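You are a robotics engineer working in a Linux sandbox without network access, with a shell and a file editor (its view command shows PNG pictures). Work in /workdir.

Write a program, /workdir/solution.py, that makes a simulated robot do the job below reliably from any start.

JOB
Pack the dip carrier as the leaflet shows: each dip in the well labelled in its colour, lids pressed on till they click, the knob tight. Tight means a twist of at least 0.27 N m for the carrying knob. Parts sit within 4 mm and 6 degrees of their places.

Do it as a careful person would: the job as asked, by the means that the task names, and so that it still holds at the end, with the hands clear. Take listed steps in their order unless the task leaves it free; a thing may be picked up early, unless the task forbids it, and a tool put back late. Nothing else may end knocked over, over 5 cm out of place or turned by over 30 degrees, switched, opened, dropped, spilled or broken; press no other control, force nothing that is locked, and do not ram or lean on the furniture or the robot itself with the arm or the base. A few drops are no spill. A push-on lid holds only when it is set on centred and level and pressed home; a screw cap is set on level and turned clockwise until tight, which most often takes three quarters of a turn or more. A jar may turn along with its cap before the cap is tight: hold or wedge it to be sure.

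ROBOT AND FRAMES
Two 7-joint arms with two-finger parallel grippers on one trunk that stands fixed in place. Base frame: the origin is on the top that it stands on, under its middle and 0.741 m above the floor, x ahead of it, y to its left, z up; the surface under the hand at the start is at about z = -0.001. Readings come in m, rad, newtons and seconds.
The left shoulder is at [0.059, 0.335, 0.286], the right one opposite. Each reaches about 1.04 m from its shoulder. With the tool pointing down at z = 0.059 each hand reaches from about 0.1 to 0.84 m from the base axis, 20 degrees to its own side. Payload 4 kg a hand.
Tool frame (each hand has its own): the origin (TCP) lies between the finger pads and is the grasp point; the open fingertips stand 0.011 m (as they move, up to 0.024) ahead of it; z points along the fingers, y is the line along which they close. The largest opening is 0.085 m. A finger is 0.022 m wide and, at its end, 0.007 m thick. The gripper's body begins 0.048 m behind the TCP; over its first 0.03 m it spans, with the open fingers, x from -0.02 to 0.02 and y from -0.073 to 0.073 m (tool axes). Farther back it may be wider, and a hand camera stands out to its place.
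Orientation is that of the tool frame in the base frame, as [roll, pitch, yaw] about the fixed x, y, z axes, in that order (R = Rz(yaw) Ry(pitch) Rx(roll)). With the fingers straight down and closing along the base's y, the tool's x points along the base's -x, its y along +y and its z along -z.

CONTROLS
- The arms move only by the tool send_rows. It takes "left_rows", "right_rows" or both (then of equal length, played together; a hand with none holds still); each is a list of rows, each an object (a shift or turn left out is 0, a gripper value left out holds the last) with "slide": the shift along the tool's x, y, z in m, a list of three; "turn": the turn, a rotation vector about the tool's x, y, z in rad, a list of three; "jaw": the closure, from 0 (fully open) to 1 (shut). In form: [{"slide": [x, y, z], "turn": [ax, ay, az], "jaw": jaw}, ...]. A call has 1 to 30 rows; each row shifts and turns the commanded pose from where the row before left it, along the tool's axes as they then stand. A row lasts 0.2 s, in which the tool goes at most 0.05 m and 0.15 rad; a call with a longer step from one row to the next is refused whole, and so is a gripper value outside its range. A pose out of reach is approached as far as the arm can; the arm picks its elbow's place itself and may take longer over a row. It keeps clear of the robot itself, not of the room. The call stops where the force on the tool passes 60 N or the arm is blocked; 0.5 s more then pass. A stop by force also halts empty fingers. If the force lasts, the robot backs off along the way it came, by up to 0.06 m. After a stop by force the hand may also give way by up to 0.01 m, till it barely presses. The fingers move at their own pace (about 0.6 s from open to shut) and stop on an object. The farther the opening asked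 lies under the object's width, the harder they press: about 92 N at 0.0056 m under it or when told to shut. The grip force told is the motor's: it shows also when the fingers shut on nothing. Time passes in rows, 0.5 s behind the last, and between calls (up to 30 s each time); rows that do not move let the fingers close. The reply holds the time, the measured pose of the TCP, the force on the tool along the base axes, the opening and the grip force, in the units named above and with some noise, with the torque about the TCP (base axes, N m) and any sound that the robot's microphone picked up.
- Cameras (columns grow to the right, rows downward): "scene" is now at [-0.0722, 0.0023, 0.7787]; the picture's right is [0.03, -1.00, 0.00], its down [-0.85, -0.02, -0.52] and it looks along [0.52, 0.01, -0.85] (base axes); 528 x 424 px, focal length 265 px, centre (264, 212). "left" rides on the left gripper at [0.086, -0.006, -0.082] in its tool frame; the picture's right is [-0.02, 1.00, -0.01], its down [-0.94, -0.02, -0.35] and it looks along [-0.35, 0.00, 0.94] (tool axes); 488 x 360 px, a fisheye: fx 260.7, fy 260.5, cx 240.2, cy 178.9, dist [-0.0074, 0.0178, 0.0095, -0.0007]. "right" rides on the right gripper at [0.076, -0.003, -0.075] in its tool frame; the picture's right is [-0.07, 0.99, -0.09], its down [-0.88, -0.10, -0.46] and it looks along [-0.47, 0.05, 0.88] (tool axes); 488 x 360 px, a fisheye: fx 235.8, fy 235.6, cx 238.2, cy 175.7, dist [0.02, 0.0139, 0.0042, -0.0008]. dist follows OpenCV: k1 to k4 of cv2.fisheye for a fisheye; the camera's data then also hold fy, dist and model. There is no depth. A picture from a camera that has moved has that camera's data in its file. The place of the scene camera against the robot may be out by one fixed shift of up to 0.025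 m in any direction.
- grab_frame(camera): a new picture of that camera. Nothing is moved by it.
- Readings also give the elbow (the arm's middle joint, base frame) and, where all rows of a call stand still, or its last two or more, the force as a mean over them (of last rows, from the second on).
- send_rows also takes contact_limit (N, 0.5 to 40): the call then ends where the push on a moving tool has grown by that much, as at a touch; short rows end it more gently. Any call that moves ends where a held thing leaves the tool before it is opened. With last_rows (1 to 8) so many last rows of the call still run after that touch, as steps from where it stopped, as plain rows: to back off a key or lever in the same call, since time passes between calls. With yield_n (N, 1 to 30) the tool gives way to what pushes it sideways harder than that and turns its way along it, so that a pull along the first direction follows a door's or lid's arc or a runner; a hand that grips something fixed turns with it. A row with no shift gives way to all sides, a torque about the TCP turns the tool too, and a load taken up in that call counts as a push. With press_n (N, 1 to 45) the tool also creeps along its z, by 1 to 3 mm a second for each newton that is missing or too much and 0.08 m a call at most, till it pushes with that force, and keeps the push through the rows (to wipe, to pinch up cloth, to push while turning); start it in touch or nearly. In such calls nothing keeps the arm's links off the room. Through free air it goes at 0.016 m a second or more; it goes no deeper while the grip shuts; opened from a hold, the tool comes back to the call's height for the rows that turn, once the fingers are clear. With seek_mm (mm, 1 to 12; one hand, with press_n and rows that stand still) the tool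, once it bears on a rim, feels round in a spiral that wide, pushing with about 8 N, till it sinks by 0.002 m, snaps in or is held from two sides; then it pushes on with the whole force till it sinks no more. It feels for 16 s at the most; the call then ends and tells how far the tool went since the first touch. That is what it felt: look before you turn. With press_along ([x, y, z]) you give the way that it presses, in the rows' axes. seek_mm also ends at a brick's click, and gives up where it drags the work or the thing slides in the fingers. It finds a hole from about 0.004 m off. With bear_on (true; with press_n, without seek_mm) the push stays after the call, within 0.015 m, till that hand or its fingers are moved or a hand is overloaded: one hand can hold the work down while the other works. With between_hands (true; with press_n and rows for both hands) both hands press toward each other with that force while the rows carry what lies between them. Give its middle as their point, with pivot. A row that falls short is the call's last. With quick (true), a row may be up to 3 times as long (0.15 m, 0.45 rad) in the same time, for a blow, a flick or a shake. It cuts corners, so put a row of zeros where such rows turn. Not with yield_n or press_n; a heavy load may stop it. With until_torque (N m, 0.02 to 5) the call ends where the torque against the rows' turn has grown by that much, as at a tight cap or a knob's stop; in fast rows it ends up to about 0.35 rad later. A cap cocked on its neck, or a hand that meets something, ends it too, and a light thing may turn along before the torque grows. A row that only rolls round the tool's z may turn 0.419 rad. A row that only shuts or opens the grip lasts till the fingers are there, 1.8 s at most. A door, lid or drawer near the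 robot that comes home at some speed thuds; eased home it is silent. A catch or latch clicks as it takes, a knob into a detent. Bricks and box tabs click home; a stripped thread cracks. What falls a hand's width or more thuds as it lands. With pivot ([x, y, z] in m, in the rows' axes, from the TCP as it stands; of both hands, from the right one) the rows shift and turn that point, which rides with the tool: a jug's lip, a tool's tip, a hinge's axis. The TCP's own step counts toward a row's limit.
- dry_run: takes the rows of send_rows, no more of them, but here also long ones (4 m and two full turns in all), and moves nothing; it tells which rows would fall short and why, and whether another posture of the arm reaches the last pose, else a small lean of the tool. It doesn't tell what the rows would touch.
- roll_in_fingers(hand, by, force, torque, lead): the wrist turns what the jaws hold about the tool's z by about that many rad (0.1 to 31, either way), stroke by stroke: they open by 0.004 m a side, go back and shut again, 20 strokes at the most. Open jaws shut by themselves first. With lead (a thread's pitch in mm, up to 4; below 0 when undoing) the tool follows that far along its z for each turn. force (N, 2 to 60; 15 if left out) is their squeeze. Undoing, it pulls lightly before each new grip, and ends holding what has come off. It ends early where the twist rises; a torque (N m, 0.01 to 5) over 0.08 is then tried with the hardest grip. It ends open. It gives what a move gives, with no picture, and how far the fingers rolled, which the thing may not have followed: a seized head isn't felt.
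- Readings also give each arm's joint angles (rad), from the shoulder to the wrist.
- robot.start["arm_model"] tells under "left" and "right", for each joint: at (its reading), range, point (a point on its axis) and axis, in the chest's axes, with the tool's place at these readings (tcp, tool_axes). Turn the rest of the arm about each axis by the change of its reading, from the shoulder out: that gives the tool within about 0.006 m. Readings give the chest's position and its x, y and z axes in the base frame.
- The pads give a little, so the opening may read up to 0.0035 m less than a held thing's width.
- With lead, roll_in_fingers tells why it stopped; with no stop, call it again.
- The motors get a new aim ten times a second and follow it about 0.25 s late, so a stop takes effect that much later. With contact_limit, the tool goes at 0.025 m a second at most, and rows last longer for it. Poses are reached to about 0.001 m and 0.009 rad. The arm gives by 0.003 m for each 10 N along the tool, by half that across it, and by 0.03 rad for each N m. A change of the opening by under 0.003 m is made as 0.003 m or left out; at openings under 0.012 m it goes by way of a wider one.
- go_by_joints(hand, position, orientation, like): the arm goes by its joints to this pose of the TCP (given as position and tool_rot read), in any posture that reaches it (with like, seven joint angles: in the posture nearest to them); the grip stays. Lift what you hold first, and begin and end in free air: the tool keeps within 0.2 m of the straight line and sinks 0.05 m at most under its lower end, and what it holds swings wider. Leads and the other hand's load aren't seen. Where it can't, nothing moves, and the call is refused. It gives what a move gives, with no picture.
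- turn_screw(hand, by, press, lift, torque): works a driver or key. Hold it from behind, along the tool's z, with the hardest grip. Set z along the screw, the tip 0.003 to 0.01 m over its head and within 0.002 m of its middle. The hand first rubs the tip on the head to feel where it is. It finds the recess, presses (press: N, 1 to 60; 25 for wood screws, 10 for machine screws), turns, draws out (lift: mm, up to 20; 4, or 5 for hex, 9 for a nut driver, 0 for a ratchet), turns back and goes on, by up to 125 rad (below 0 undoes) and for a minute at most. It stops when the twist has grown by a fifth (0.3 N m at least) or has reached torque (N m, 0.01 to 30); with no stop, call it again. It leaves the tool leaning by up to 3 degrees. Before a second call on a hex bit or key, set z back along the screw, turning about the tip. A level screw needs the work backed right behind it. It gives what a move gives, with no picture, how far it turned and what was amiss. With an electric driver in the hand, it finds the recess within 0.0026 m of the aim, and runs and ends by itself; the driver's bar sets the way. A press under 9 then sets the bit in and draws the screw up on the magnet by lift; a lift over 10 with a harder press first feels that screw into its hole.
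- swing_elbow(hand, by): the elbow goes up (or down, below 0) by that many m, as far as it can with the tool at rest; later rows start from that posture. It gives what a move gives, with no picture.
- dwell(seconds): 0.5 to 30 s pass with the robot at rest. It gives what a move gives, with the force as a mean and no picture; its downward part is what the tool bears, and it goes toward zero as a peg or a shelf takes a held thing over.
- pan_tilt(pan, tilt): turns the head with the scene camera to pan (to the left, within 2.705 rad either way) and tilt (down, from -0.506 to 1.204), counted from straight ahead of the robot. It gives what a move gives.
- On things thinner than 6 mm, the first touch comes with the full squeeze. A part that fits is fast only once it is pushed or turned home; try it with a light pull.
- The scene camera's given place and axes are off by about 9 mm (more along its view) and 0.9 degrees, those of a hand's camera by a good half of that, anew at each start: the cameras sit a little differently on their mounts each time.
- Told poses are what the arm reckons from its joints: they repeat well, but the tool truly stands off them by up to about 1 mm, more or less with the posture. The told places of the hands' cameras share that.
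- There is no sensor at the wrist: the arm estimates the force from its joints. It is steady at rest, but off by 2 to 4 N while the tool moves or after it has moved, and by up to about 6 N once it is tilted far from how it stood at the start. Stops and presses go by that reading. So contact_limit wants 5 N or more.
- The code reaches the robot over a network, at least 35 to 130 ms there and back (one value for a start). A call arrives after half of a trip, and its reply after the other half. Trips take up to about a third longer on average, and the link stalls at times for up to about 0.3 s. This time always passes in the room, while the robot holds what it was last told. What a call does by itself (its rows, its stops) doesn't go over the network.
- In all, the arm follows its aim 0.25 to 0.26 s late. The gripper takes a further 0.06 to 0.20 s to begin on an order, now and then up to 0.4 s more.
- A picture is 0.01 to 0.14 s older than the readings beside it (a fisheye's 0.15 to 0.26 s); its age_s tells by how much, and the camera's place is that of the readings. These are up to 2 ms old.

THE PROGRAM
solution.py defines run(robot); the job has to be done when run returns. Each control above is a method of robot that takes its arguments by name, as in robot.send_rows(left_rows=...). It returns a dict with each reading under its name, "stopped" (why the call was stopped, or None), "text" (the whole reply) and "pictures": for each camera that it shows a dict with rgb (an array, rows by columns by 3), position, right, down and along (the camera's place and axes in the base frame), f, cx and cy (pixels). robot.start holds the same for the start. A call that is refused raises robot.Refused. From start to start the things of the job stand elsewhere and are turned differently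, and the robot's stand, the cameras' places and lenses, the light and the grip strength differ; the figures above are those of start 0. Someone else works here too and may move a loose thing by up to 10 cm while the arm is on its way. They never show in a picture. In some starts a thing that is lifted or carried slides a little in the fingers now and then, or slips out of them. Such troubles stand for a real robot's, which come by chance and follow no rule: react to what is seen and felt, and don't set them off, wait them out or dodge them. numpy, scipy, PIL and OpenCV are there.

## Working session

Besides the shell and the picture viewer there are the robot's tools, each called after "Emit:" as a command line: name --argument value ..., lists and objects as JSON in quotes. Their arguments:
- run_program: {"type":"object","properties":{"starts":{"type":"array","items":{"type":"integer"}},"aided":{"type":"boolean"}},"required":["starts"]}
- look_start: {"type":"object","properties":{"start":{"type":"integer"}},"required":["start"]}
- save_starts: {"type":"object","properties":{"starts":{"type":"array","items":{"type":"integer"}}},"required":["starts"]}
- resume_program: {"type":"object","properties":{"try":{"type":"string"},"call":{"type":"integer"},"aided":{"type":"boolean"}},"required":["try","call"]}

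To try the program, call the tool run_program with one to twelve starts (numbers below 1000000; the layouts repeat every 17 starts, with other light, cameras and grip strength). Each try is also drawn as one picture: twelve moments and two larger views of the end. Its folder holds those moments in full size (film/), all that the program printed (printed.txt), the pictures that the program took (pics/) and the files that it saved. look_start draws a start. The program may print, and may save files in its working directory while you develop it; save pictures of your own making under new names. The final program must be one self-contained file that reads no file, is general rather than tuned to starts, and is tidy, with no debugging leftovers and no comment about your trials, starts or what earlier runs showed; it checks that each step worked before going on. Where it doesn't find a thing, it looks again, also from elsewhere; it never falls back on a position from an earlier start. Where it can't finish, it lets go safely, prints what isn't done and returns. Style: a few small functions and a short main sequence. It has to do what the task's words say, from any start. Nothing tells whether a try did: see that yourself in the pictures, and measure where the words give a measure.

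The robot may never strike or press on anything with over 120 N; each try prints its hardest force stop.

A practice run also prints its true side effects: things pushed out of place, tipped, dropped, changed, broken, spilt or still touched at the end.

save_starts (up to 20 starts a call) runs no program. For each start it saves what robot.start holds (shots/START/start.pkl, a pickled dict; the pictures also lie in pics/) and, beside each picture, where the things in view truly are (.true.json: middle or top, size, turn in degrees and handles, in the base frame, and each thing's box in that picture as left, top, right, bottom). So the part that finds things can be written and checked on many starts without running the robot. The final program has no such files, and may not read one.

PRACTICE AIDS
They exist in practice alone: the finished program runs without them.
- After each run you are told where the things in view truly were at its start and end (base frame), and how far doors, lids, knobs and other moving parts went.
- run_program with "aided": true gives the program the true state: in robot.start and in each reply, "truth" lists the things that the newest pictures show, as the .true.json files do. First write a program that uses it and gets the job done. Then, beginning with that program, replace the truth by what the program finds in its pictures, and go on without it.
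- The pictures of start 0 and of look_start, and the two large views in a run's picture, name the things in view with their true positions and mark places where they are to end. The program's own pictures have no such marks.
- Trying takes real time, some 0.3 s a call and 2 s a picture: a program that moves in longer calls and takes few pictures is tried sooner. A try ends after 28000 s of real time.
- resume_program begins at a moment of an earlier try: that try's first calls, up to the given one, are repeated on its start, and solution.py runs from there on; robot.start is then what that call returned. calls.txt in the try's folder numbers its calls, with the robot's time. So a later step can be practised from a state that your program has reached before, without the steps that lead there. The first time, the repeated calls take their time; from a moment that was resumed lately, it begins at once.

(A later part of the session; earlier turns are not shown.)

View /workdir/pics/all.png

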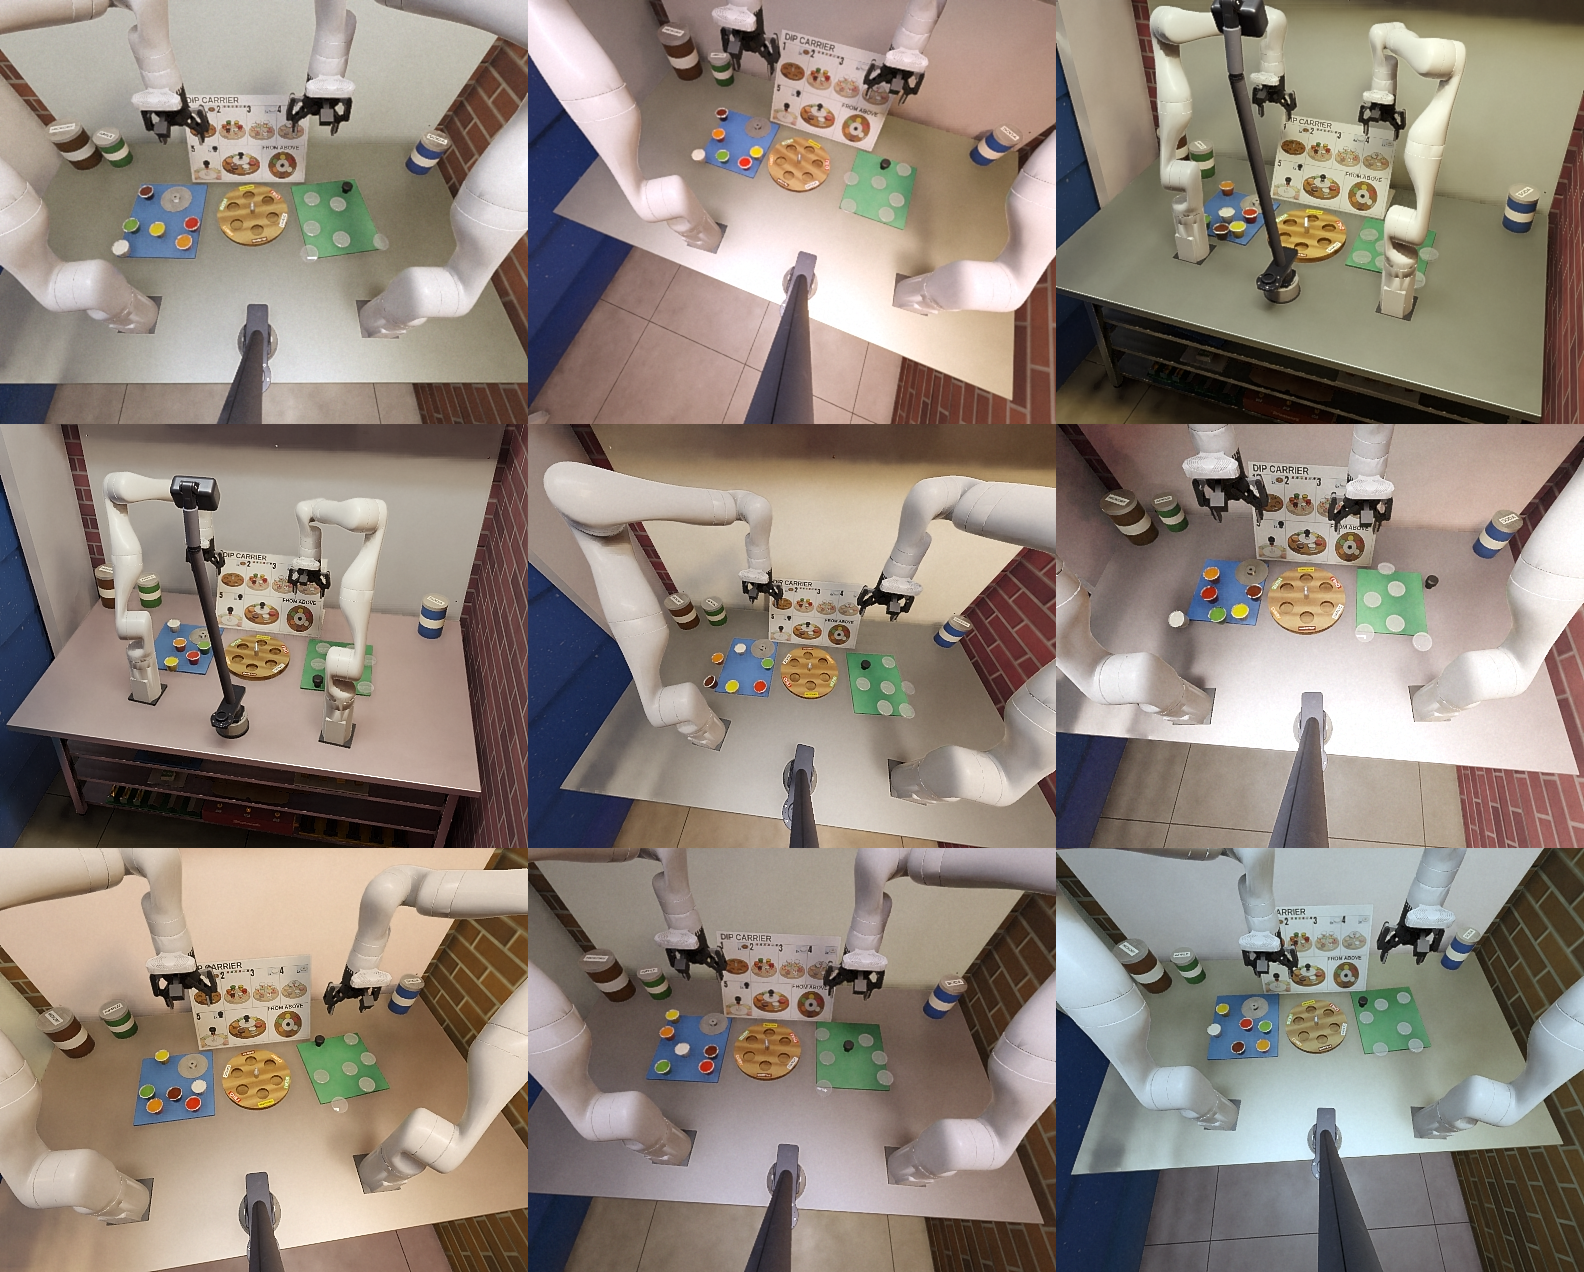

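View /workdir/pics/all2.png

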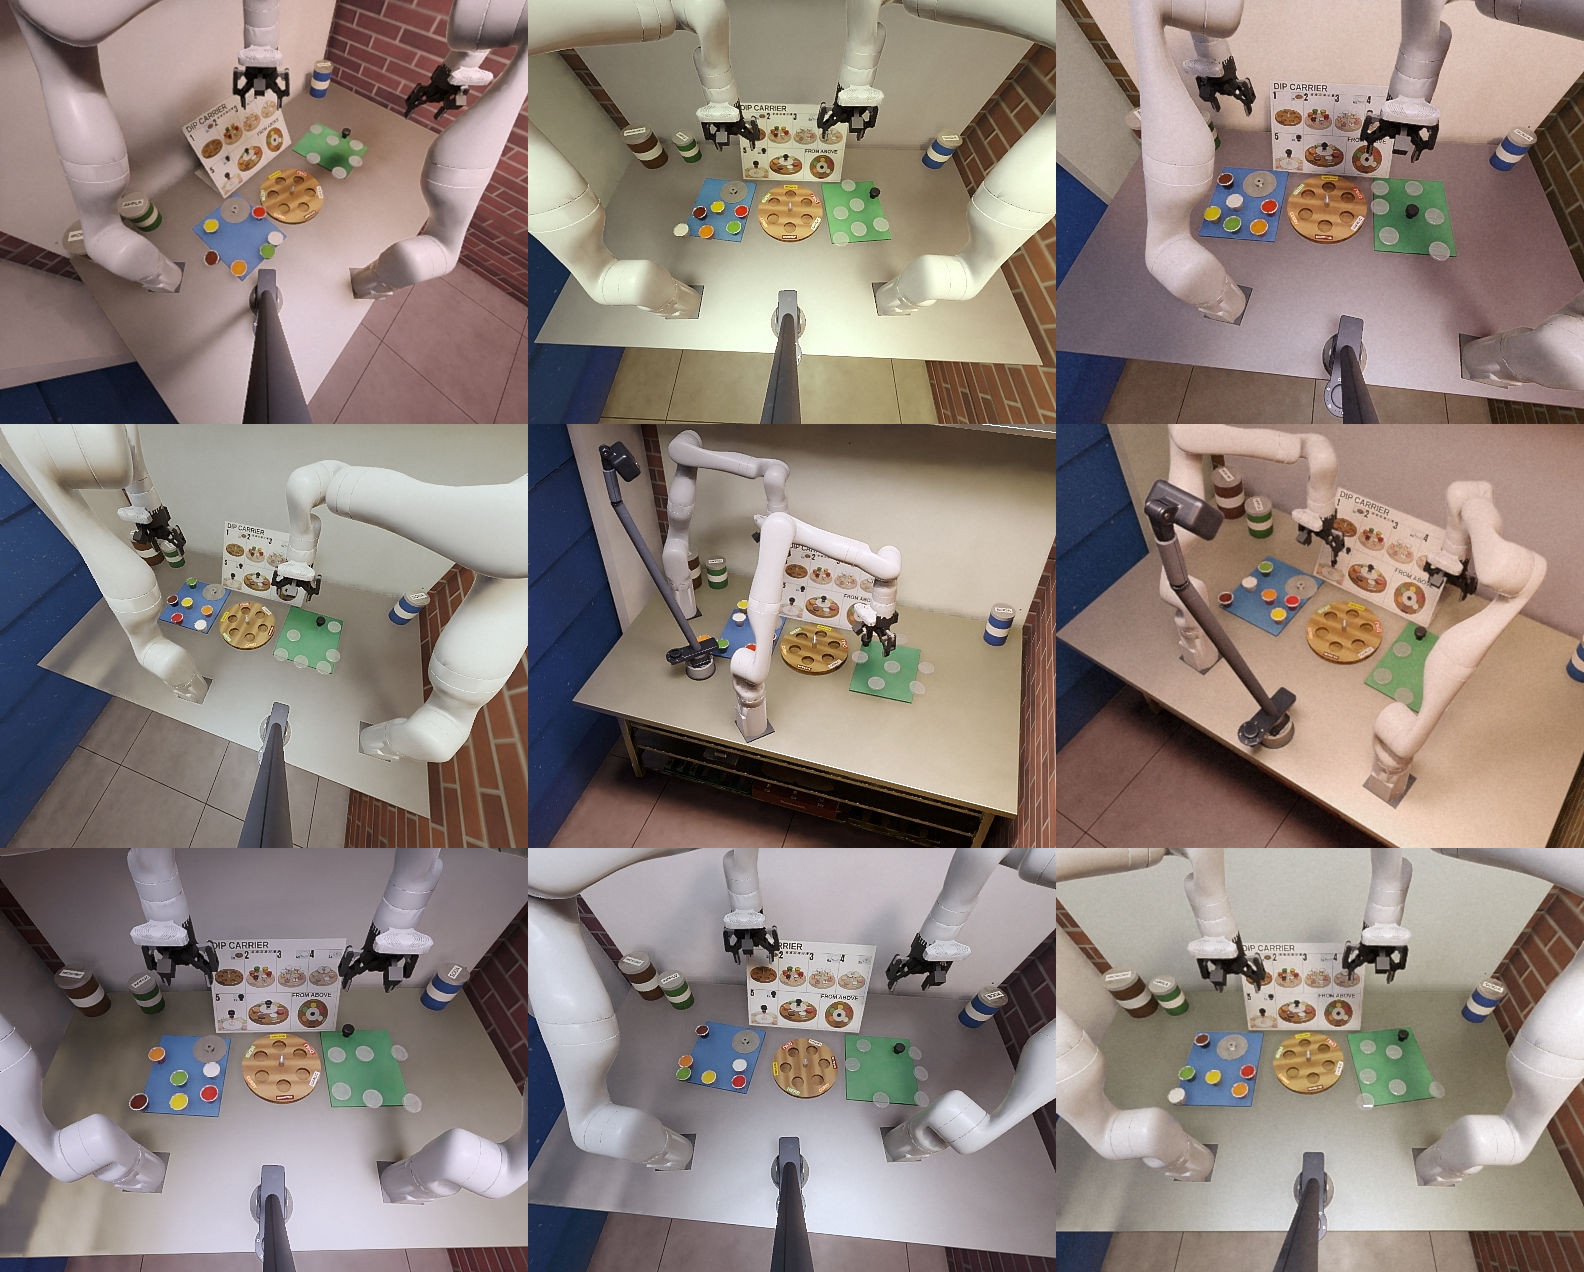

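```bash
cd /workdir; python3 -c "
import pickle,numpy as np
from scipy.spatial.transform import Rotation as R
np.set_printoptions(precision=3,suppress=True,linewidth=200)
for s in range(17):
    d=pickle.load(open(f'shots/{s}/start.pkl','rb'))
    p=d['pictures']['scene']
    print(s,'scene',p['position'],p['f'],p.get('model'),d.get('head pan, tilt'),d['chest position'])
    for h in ['left','right']:
        p=d['pictures'][h];Rt=R.from_euler('xyz',d[h+'_tool_rot']).as_matrix()
        print('   ',h[0],d[h+'_position'],np.round(d[h+'_tool_rot'],2),Rt.T@(p['position']-d[h+'_position']),Rt.T@p['along'],p['f'],p['rgb'].shape[:2],p.get('model'))
"
```

```text
0 scene [-0.072  0.002  0.779] 264.7 None [0.026, 1.025] [0.0, 0.0001, 0.2858]
    l [0.4167, 0.1941, 0.325] [3.14 0.   3.14] [ 0.086 -0.004 -0.081] [-0.351  0.002  0.936] 260.7 (360, 488) fisheye
    r [0.4408, -0.133, 0.3412] [ 3.14  0.   -3.14] [ 0.076 -0.003 -0.075] [-0.466  0.05   0.883] 235.8 (360, 488) fisheye
1 scene [-0.089  0.021  0.768] 242.1 None [0.281, 1.161] [0.0001, 0.0001, 0.2857]
    l [0.4721, 0.2698, 0.3105] [3.14 0.   3.14] [ 0.075 -0.004 -0.077] [-0.453 -0.06   0.889] 241.0 (360, 488) fisheye
    r [0.5351, -0.0964, 0.2537] [-3.14  0.   -3.14] [ 0.084 -0.004 -0.079] [-0.433  0.047  0.9  ] 232.2 (360, 488) fisheye
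2 scene [-1.147 -0.533  1.205] 582.5 None None [0.0, 0.0001, 0.2857]
    l [0.4167, 0.1943, 0.3396] [-3.14  0.    3.14] [ 0.08   0.002 -0.077] [-0.381  0.035  0.924] 232.7 (360, 488) fisheye
    r [0.4313, -0.1585, 0.3301] [-3.14  0.    3.14] [ 0.084 -0.005 -0.079] [-0.365 -0.     0.931] 230.0 (360, 488) fisheye
3 scene [-1.241 -0.52   1.393] 582.5 None None [0.0001, 0.0, 0.2858]
    l [0.4773, 0.26, 0.254] [ 3.14  0.   -3.14] [ 0.082  0.005 -0.077] [-0.425 -0.032  0.905] 239.6 (360, 488) fisheye
    r [0.4391, -0.1375, 0.2551] [-3.14  0.   -3.14] [ 0.08  -0.001 -0.08 ] [-0.4    0.033  0.916] 233.0 (360, 488) fisheye
4 scene [-0.063  0.021  0.791] 198.3 None [0.208, 0.894] [0.0002, 0.0001, 0.2859]
    l [0.4861, 0.2442, 0.2693] [-3.14  0.   -3.14] [ 0.078  0.003 -0.08 ] [-0.431  0.05   0.901] 249.4 (360, 488) fisheye
    r [0.4354, -0.1476, 0.3367] [3.14 0.   3.14] [ 0.078  0.001 -0.078] [-0.46   0.054  0.886] 234.5 (360, 488) fisheye
5 scene [-0.082  0.001  0.77 ] 265.0 None [0.01, 1.124] [-0.0, -0.0001, 0.2857]
    l [0.4292, 0.1643, 0.3261] [3.14 0.   3.14] [ 0.08   0.002 -0.076] [-0.382  0.049  0.923] 226.8 (360, 488) fisheye
    r [0.4452, -0.1151, 0.2752] [-3.14  0.    3.14] [ 0.08  -0.001 -0.079] [-0.414 -0.052  0.909] 240.0 (360, 488) fisheye
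6 scene [-0.067 -0.01   0.785] 268.3 None [-0.11, 0.956] [-0.0001, 0.0, 0.2858]
    l [0.4415, 0.1284, 0.324] [3.14 0.   3.14] [ 0.084  0.004 -0.078] [-0.406  0.017  0.914] 255.9 (360, 488) fisheye
    r [0.4548, -0.2978, 0.2456] [3.14 0.   3.14] [ 0.08  -0.005 -0.074] [-0.477  0.035  0.878] 234.4 (360, 488) fisheye
7 scene [-0.072  0.006  0.779] 253.5 None [0.065, 1.018] [-0.0001, -0.0, 0.2857]
    l [0.4693, 0.2726, 0.2778] [-3.14 -0.    3.14] [ 0.078  0.003 -0.078] [-0.405  0.057  0.913] 248.5 (360, 488) fisheye
    r [0.4409, -0.1311, 0.2764] [-3.14  0.   -3.14] [ 0.084 -0.006 -0.076] [-0.38   0.023  0.925] 250.2 (360, 488) fisheye
8 scene [-0.083  0.002  0.77 ] 234.9 None [0.031, 1.127] [0.0002, -0.0001, 0.2858]
    l [0.4282, 0.1669, 0.2522] [-3.14  0.   -3.14] [ 0.076  0.005 -0.078] [-0.36   0.014  0.933] 254.8 (360, 488) fisheye
    r [0.4229, -0.1809, 0.3249] [3.14 0.   3.14] [ 0.083  0.005 -0.075] [-0.464  0.004  0.886] 237.8 (360, 488) fisheye
9 scene [-0.076  0.002  0.775] 223.5 None [0.024, 1.061] [-0.0002, -0.0, 0.2857]
    l [0.4588, 0.0295, 0.3653] [-3.14  0.    3.14] [ 0.077  0.007 -0.08 ] [-0.487  0.045  0.872] 243.7 (360, 488) fisheye
    r [0.5132, -0.4681, 0.3046] [ 3.14  0.   -3.14] [ 0.086 -0.003 -0.081] [-0.349 -0.015  0.937] 248.3 (360, 488) fisheye
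10 scene [-0.073  0.001  0.778] 224.6 None [0.005, 1.035] [-0.0001, -0.0001, 0.2858]
    l [0.4368, 0.1439, 0.3048] [-3.14  0.    3.14] [ 0.081 -0.002 -0.078] [-0.37  -0.041  0.928] 263.0 (360, 488) fisheye
    r [0.432, -0.1557, 0.3427] [-3.14 -0.   -3.14] [ 0.082 -0.007 -0.079] [-0.45  -0.048  0.892] 231.0 (360, 488) fisheye
11 scene [-0.073  0.019  0.78 ] 272.3 None [0.218, 1.009] [-0.0, 0.0, 0.2858]
    l [0.512, 0.4177, 0.2776] [-3.14  0.   -3.14] [ 0.082  0.    -0.075] [-0.478  0.009  0.878] 229.5 (360, 488) fisheye
    r [0.3755, -0.021, 0.3306] [-3.14  0.   -3.14] [ 0.081 -0.006 -0.077] [-0.404 -0.024  0.915] 238.2 (360, 488) fisheye
12 scene [-0.078  0.024  0.777] 206.1 None [0.283, 1.045] [0.0001, -0.0, 0.2857]
    l [0.4102, 0.493, 0.3305] [-3.14  0.    3.14] [ 0.076  0.004 -0.077] [-0.359  0.035  0.933] 245.2 (360, 488) fisheye
    r [0.3734, 0.0456, 0.2801] [ 3.14  0.   -3.14] [ 0.078  0.005 -0.077] [-0.443 -0.047  0.895] 226.5 (360, 488) fisheye
13 scene [-0.372 -1.472  1.53 ] 582.5 None None [-0.0, -0.0001, 0.2857]
    l [0.3674, 0.0819, 0.3339] [-3.14  0.   -3.14] [ 0.084 -0.003 -0.081] [-0.493  0.042  0.869] 236.3 (360, 488) fisheye
    r [0.4531, -0.4331, 0.2855] [-3.14  0.    3.14] [ 0.08  -0.001 -0.081] [-0.396 -0.048  0.917] 256.7 (360, 488) fisheye
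14 scene [-0.534 -0.575  1.426] 582.5 None None [-0.0001, -0.0, 0.2858]
    l [0.4296, 0.164, 0.2536] [ 3.14  0.   -3.14] [ 0.083  0.005 -0.079] [-0.406 -0.061  0.912] 246.7 (360, 488) fisheye
    r [0.5054, -0.1996, 0.2562] [-3.14  0.    3.14] [ 0.078  0.001 -0.08 ] [-0.411  0.052  0.91 ] 240.1 (360, 488) fisheye
15 scene [-0.072  0.004  0.778] 274.2 None [0.052, 1.026] [0.0001, 0.0, 0.2859]
    l [0.4122, 0.2039, 0.3481] [3.14 0.   3.14] [ 0.08   0.005 -0.08 ] [-0.46   0.006  0.888] 243.3 (360, 488) fisheye
    r [0.4161, -0.1955, 0.3417] [3.14 0.   3.14] [ 0.08   0.003 -0.077] [-0.386  0.073  0.92 ] 247.0 (360, 488) fisheye
16 scene [-0.074 -0.004  0.777] 244.1 None [-0.044, 1.044] [0.0001, -0.0001, 0.2858]
    l [0.5368, 0.0852, 0.2866] [ 3.14  0.   -3.14] [ 0.081 -0.002 -0.076] [-0.436  0.048  0.899] 246.3 (360, 488) fisheye
    r [0.4274, -0.3363, 0.2795] [3.14 0.   3.14] [ 0.082  0.001 -0.078] [-0.497 -0.035  0.867] 261.2 (360, 488) fisheye
```

```bash
cd /workdir; mkdir -p dev; cat > dev/lib0.py <<'E'
import numpy as np, cv2, pickle, json
from scipy.spatial.transform import Rotation as Rot
DOWN = np.diag([-1., 1., -1.])
def Rz(a): return Rot.from_euler('z', a).as_matrix()
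def Ry(a): return Rot.from_euler('y', a).as_matrix()
def Rx(a): return Rot.from_euler('x', a).as_matrix()
class Bot:
    def __init__(s, robot):
        s.r = robot; s.last = robot.start
    def pose(s, h):
        return np.array(s.last[h+'_position']), Rot.from_euler('xyz', s.last[h+'_tool_rot']).as_matrix()
    def move(s, h, p=None, R=None, jaw=None, step=0.045, **kw):
        p0, R0 = s.pose(h)
        p = p0 if p is None else np.array(p, float); R = R0 if R is None else R
        rv = Rot.from_matrix(R0.T @ R).as_rotvec()
        n = int(max(1, np.ceil(np.linalg.norm(p-p0)/step), np.ceil(np.linalg.norm(rv)/0.145)))
        rows = []
        for i in range(n):
            Ri = R0 @ Rot.from_rotvec(rv*i/n).as_matrix()
            row = dict(slide=(Ri.T @ (p-p0)/n).tolist(), turn=(rv/n).tolist())
            if jaw is not None: row['jaw'] = jaw
            rows.append(row)
        for i in range(0, n, 30):
            s.last = s.r.send_rows(**{h+'_rows': rows[i:i+30]}, **kw)
            if s.last['stopped']:
                print('STOP', s.last['stopped']); break
        return s.last
    def rows(s, h, rows, **kw):
        s.last = s.r.send_rows(**{h+'_rows': rows}, **kw); return s.last
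    def grab(s, c):
        r = s.r.grab_frame(camera=c)
        return r
def things(r, name):
    return [t for t in r['truth'] if t['name'] == name]
E
cat > dev/e1.py <<'E'
def run(robot):
    b = Bot(robot)
    print(type(robot.start['truth']), robot.start['truth'])
    print([a for a in dir(robot) if not a.startswith('_')])
    b.move('right', [0.4,-0.35,0.3], DOWN)
    print(b.last.keys()); print(b.last['text']); print(b.last['pictures'].keys())
    for y in (0.17, 0.06, -0.05):
        for z,x in ((0.26,0.56),(0.16,0.50)):
            b.move('left', [x,y,z], Ry(-0.65)@DOWN)
            r=b.grab('left')
    print(r.keys(), r['text'])
    b.move('left', [0.45,0.116,0.2], Ry(0.3)@DOWN); b.grab('left')
    b.move('left', [0.34,0.116,0.1], Ry(-0.5)@DOWN); b.grab('left')
    b.move('left', [0.40,0.3,0.15], DOWN)
    b.move('left', [0.53,0.317,0.07], DOWN); b.grab('left')
    b.move('left', [0.344,0.298,0.09], DOWN); b.grab('left')
    b.move('left', [0.29,0.298,0.05], Ry(-0.6)@DOWN); b.grab('left')
    b.move('left', [0.40,0.3,0.25], DOWN)
    b.move('right', [0.484,-0.187,0.08], DOWN); b.grab('right')
    b.move('right', [0.43,-0.187,0.06], Ry(-0.6)@DOWN); b.grab('right')
    b.move('right', [0.298,-0.222,0.05], DOWN); b.grab('right')
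    b.move('right', [0.298,-0.222,0.08], DOWN, jaw=1); b.rows('right',[{}]*3); b.grab('right')
E
cat dev/lib0.py dev/e1.py > solution.py
```

```text
(no output)
```

Emit:
run_program --starts '[1]' --aided true

```text
start 1: the program ran to its end; ended at 38 s after 34 calls; force stops 0; side effects: none; picture: runs/003_start1/film.png
truly, at the start (base frame, m): dip carrier middle [0.413, 0.116, 0.029], turned -109.0 degrees; barbecue dip middle [0.536, 0.465, 0.02], turned -132.0 degrees; garlic dip middle [0.328, 0.47, 0.02], turned -82.0 degrees; chili dip middle [0.344, 0.298, 0.02], turned 71.0 degrees; mustard dip middle [0.398, 0.274, 0.02], turned -147.0 degrees; herb dip middle [0.349, 0.386, 0.02], turned -165.0 degrees; curry dip middle [0.436, 0.438, 0.02], turned 149.0 degrees; keeper disc middle [0.53, 0.317, 0.01], turned 170.0 degrees; dip lid middle [0.293, -0.093, 0.008], turned 78.0 degrees; dip lid middle [0.494, -0.26, 0.008], turned 22.0 degrees; dip lid middle [0.298, -0.222, 0.008], turned -157.0 degrees; dip lid middle [0.403, -0.082, 0.008], turned -137.0 degrees; dip lid middle [0.414, -0.18, 0.008], turned 122.0 degrees; dip lid middle [0.363, -0.249, 0.008], turned 21.0 degrees; carrying knob middle [0.484, -0.187, 0.022], turned -102.0 degrees; dip leaflet middle [0.663, 0.066, 0.126], turned -95.0 degrees
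truly, at the end (base frame, m): dip carrier middle [0.413, 0.116, 0.029], turned -109.0 degrees; barbecue dip middle [0.536, 0.465, 0.02], turned -132.0 degrees; garlic dip middle [0.328, 0.47, 0.02], turned -82.0 degrees; chili dip middle [0.344, 0.298, 0.02], turned 71.0 degrees; mustard dip middle [0.398, 0.274, 0.02], turned -147.0 degrees; herb dip middle [0.349, 0.386, 0.02], turned -165.0 degrees; curry dip middle [0.436, 0.438, 0.02], turned 149.0 degrees; keeper disc middle [0.53, 0.317, 0.01], turned 170.0 degrees; dip lid middle [0.293, -0.093, 0.008], turned 78.0 degrees; dip lid middle [0.494, -0.26, 0.008], turned 22.0 degrees; dip lid middle [0.298, -0.222, 0.008], turned -157.0 degrees; dip lid middle [0.403, -0.082, 0.008], turned -137.0 degrees; dip lid middle [0.414, -0.18, 0.008], turned 122.0 degrees; dip lid middle [0.363, -0.249, 0.008], turned 21.0 degrees; carrying knob middle [0.484, -0.187, 0.022], turned -102.0 degrees; dip lid board middle [0.401, -0.187, -0.002], turned -95.0 degrees
name': 'dip lid', 'centre': [0.293, -0.093, 0.008], 'size': [0.053, 0.053, 0.009], 'yaw': 78.0, 'tilt': 0, 'foot_top_z': [0.003, 0.012]}, {'name': 'dip lid', 'centre': [0.494, -0.26, 0.008], 'size': [0.053, 0.053, 0.009], 'yaw': 22.0, 'tilt': 0, 'foot_top_z': [0.003, 0.012]}, {'name': 'dip lid', 'centre': [0.298, -0.222, 0.008], 'size': [0.053, 0.053, 0.009], 'yaw': -157.0, 'tilt': 0, 'foot_top_z': [0.003, 0.012]}, {'name': 'dip lid', 'centre': [0.403, -0.082, 0.008], 'size': [0.053, 0.053, 0.009], 'yaw': -137.0, 'tilt': 0, 'foot_top_z': [0.003, 0.012]}, {'name': 'dip lid', 'centre': [0.414, -0.18, 0.008], 'size': [0.053, 0.053, 0.009], 'yaw': 122.0, 'tilt': 0, 'foot_top_z': [0.003, 0.012]}, {'name': 'dip lid', 'centre': [0.363, -0.249, 0.008], 'size': [0.053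, 0.053, 0.009], 'yaw': 21.0, 'tilt': 0, 'foot_top_z': [0.003, 0.012]}, {'name': 'carrying knob', 'centre': [0.484, -0.187, 0.022], 'size': [0.036, 0.036, 0.038], 'yaw': -102.0, 'tilt': 0, 'foot_top_z': [0.003, 0.041]}, {'name': 'dip leaflet', 'centre': [0.663, 0.066, 0.126], 'size': [0.42, 0.193, 0.265], 'yaw': -95.0, 'tilt': 0, 'foot_top_z': [-0.007, 0.259]}]
['Refused', 'start']
dict_keys(['stopped', 'text', 'time_s', 'left_position', 'left_tool_rot', 'left_force', 'left_ft_torque', 'left_grip_width', 'left_gripper_force', 'left_joint angles', 'left_elbow', 'right_position', 'right_tool_rot', 'right_force', 'right_ft_torque', 'right_grip_width', 'right_gripper_force', 'right_joint angles', 'right_elbow', "right joints allow a turn about the tool's z of", 'chest position', 'chest axes', 'head pan, tilt', 'truth', 'pictures'])
time_s: 2.4
left_position: [0.4721, 0.2698, 0.3104]
left_tool_rot: [3.141, 0.002, 3.14]
left_force: [-0.3, 0.2, 0.0]
left_ft_torque: [0.04, -0.05, 0.02]
left_grip_width: 0.0852
left_gripper_force: 0.1
left_joint angles: [-0.527, 0.424, -0.997, 1.513, 0.358, 1.398, 2.651]
left_elbow: [0.201, 0.4221, 0.672]
right_position: [0.3995, -0.3488, 0.2996]
right_tool_rot: [3.14, 0.002, -3.141]
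right_force: [-1.2, -0.3, -0.2]
right_ft_torque: [0.01, -0.03, -0.02]
right_grip_width: 0.0852
right_gripper_force: 0.1
right_joint angles: [-0.778, 0.164, -0.829, 1.763, 0.126, 1.269, 3.06]
right_elbow: [0.1, -0.38, 0.7019]
right joints allow a turn about the tool's z of: [6.283, 0.0]
chest position: [0.0001, 0.0001, 0.2857]
chest axes: [[1.0, 0.0, 0.0], [0.0, 1.0, 0.0], [0.0, 0.0, 1.0]]
head pan, tilt: [0.281, 1.161]
dict_keys([])
dict_keys(['stopped', 'text', 'taken', 'truth', 'pictures']) taken
```

```bash
cd /workdir; ls runs/003_start1 runs/003_start1/*/; cat runs/003_start1/calls.txt | head -12; cat > dev/mont.py <<'E'
import sys,cv2,numpy as np
out,cols,sc=sys.argv[1],int(sys.argv[2]),float(sys.argv[3])
ims=[]
for f in sys.argv[4:]:
    i=cv2.imread(f); 
    if ims: i=cv2.resize(i,ims[0].shape[1::-1],interpolation=cv2.INTER_CUBIC if sc>=1 else cv2.INTER_AREA)
    else: i=cv2.resize(i,None,fx=sc,fy=sc,interpolation=cv2.INTER_CUBIC if sc>=1 else cv2.INTER_AREA)
    cv2.putText(i,f.split('/')[-1][:-4],(3,12),0,0.4,(0,255,255),1); ims.append(i)
while len(ims)%cols: ims.append(ims[0]*0)
cv2.imwrite(out,np.vstack([np.hstack(ims[i:i+cols]) for i in range(0,len(ims),cols)]))
E
python3 dev/mont.py pics/m.png 3 1.2 $(ls runs/003_start1/pics/*left.png | sed -n 2,7p); python3 dev/mont.py pics/m2.png 3 1.2 $(ls runs/003_start1/pics/*.png | tail -9)
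```

```text
runs/003_start1:
calls.txt
film
film.png
pics
printed.txt
solution.py

runs/003_start1/film/:
00_0s.png
01_6s.png
02_6s.png
03_12s.png
04_18s.png
05_18s.png
06_24s.png
07_24s.png
08_30s.png
09_35s.png
10_35s.png
11_38s.png

runs/003_start1/pics/:
000_left.json
000_left.png
000_right.json
000_right.png
000_scene.json
000_scene.png
003_left.json
003_left.png
006_left.json
006_left.png
008_left.json
008_left.png
010_left.json
010_left.png
013_left.json
013_left.png
015_left.json
015_left.png
017_left.json
017_left.png
020_left.json
020_left.png
023_left.json
023_left.png
026_left.json
026_left.png
028_left.json
028_left.png
032_right.json
032_right.png
034_right.json
034_right.png
037_right.json
037_right.png
040_right.json
040_right.png
1 2.4 s send_rows
2 4.2 s send_rows
3 4.3 s grab_frame
4 5.9 s send_rows
5 6.0 s grab_frame
6 8.3 s send_rows
7 8.4 s grab_frame
8 9.8 s send_rows
9 9.9 s grab_frame
10 11.5 s send_rows
11 11.6 s grab_frame
12 13.6 s send_rows
```

View /workdir/pics/m.png

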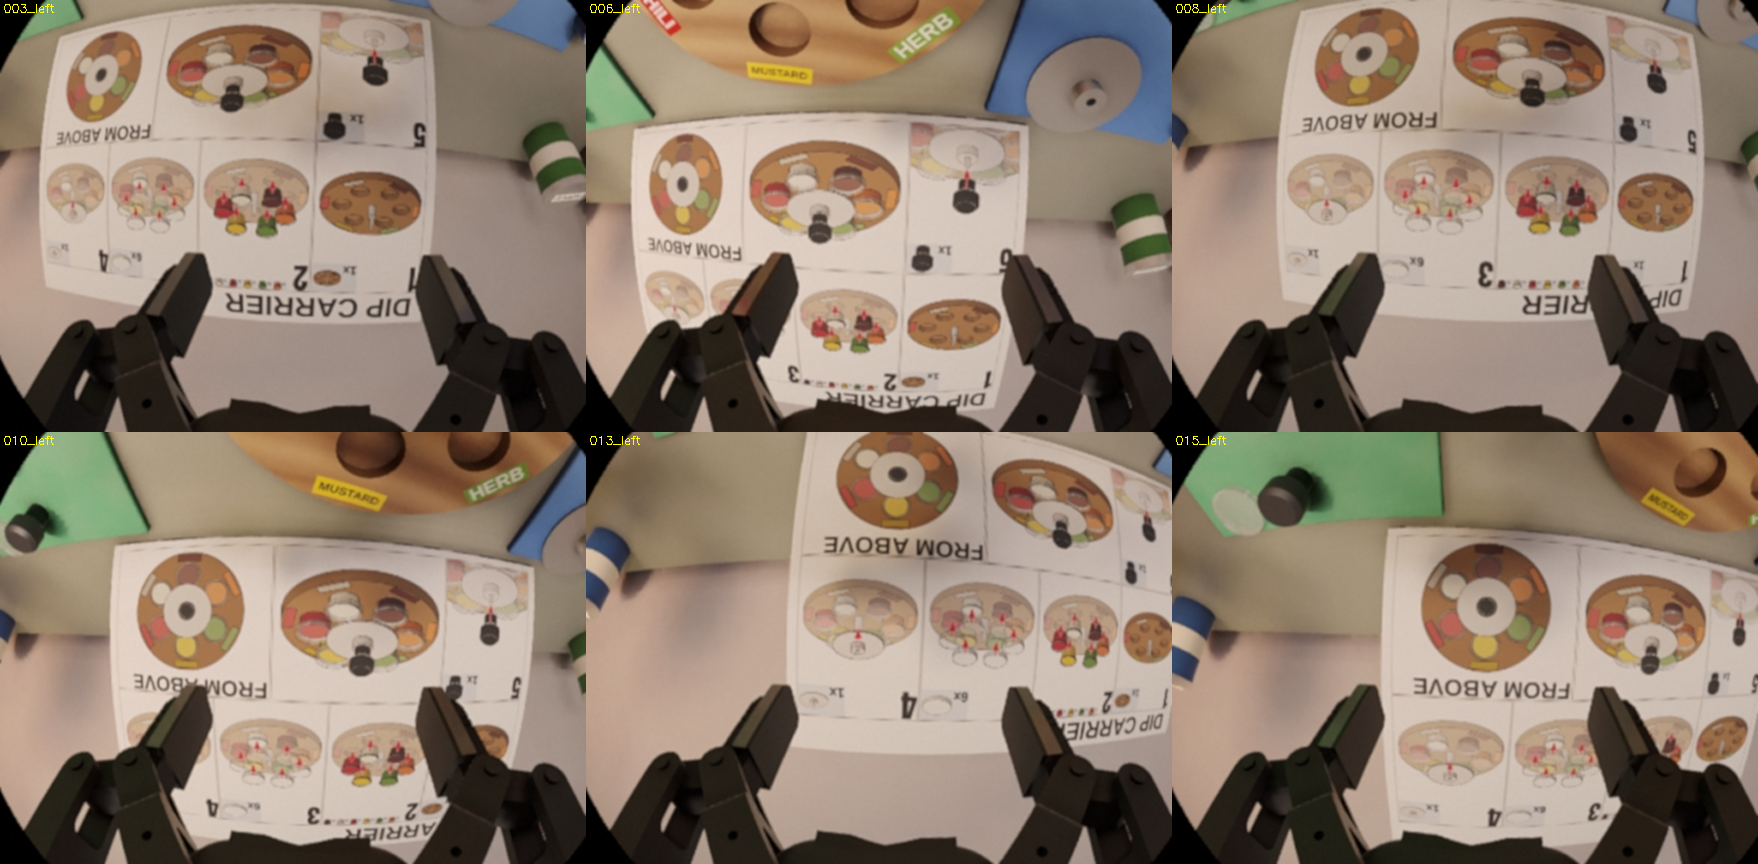

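View /workdir/pics/m2.png

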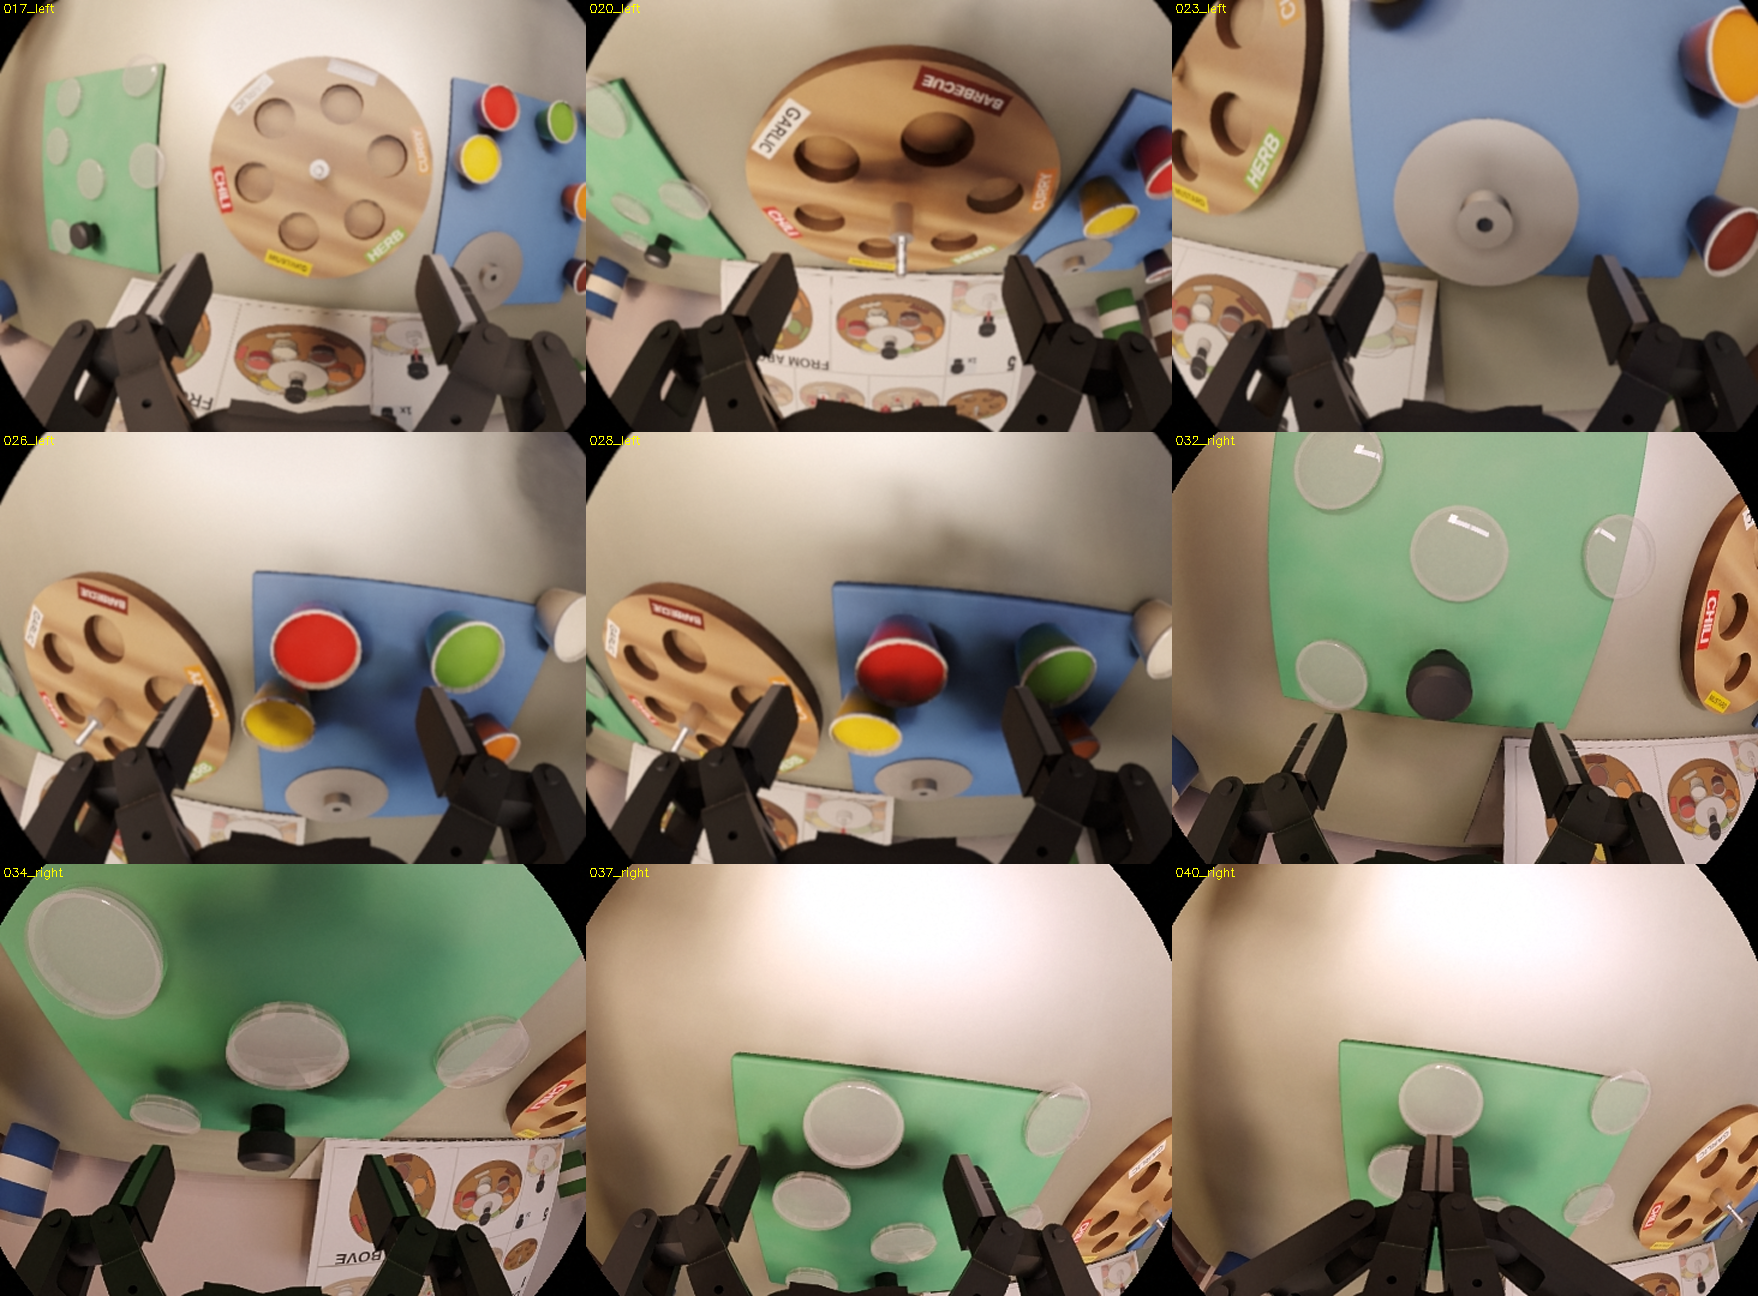

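```bash
cd /workdir; grep -n STOP runs/003_start1/printed.txt; cat runs/003_start1/pics/026_left.json; echo; cat runs/003_start1/pics/028_left.json; python3 -c "
import cv2,numpy as np
a=cv2.imread('runs/003_start1/pics/013_left.png')[::-1,::-1][90:260,0:340]
b=cv2.imread('runs/003_start1/pics/006_left.png')[::-1,::-1][110:280,110:450]
cv2.imwrite('pics/m.png',cv2.resize(np.vstack([a,b]),None,fx=4,fy=4,interpolation=cv2.INTER_LANCZOS4))"
```

```text
{"position": [0.2694, 0.294, 0.1674], "right": [0.0226, 0.9982, -0.0556], "down": [0.8894, 0.0053, 0.4572], "along": [0.4567, -0.0598, -0.8877], "f": 241.0, "cx": 255.0, "cy": 178.4, "fy": 240.8, "dist": [0.001, 0.0263, 0.0009, -0.0016], "model": "fisheye", "age_s": 0.221}
{"position": [0.2405, 0.2944, 0.141], "right": [0.0369, 0.9981, -0.0487], "down": [0.7962, 0.0001, 0.605], "along": [0.6039, -0.061, -0.7947], "f": 241.0, "cx": 255.0, "cy": 178.4, "fy": 240.8, "dist": [0.001, 0.0263, 0.0009, -0.0016], "model": "fisheye", "age_s": 0.233}
```

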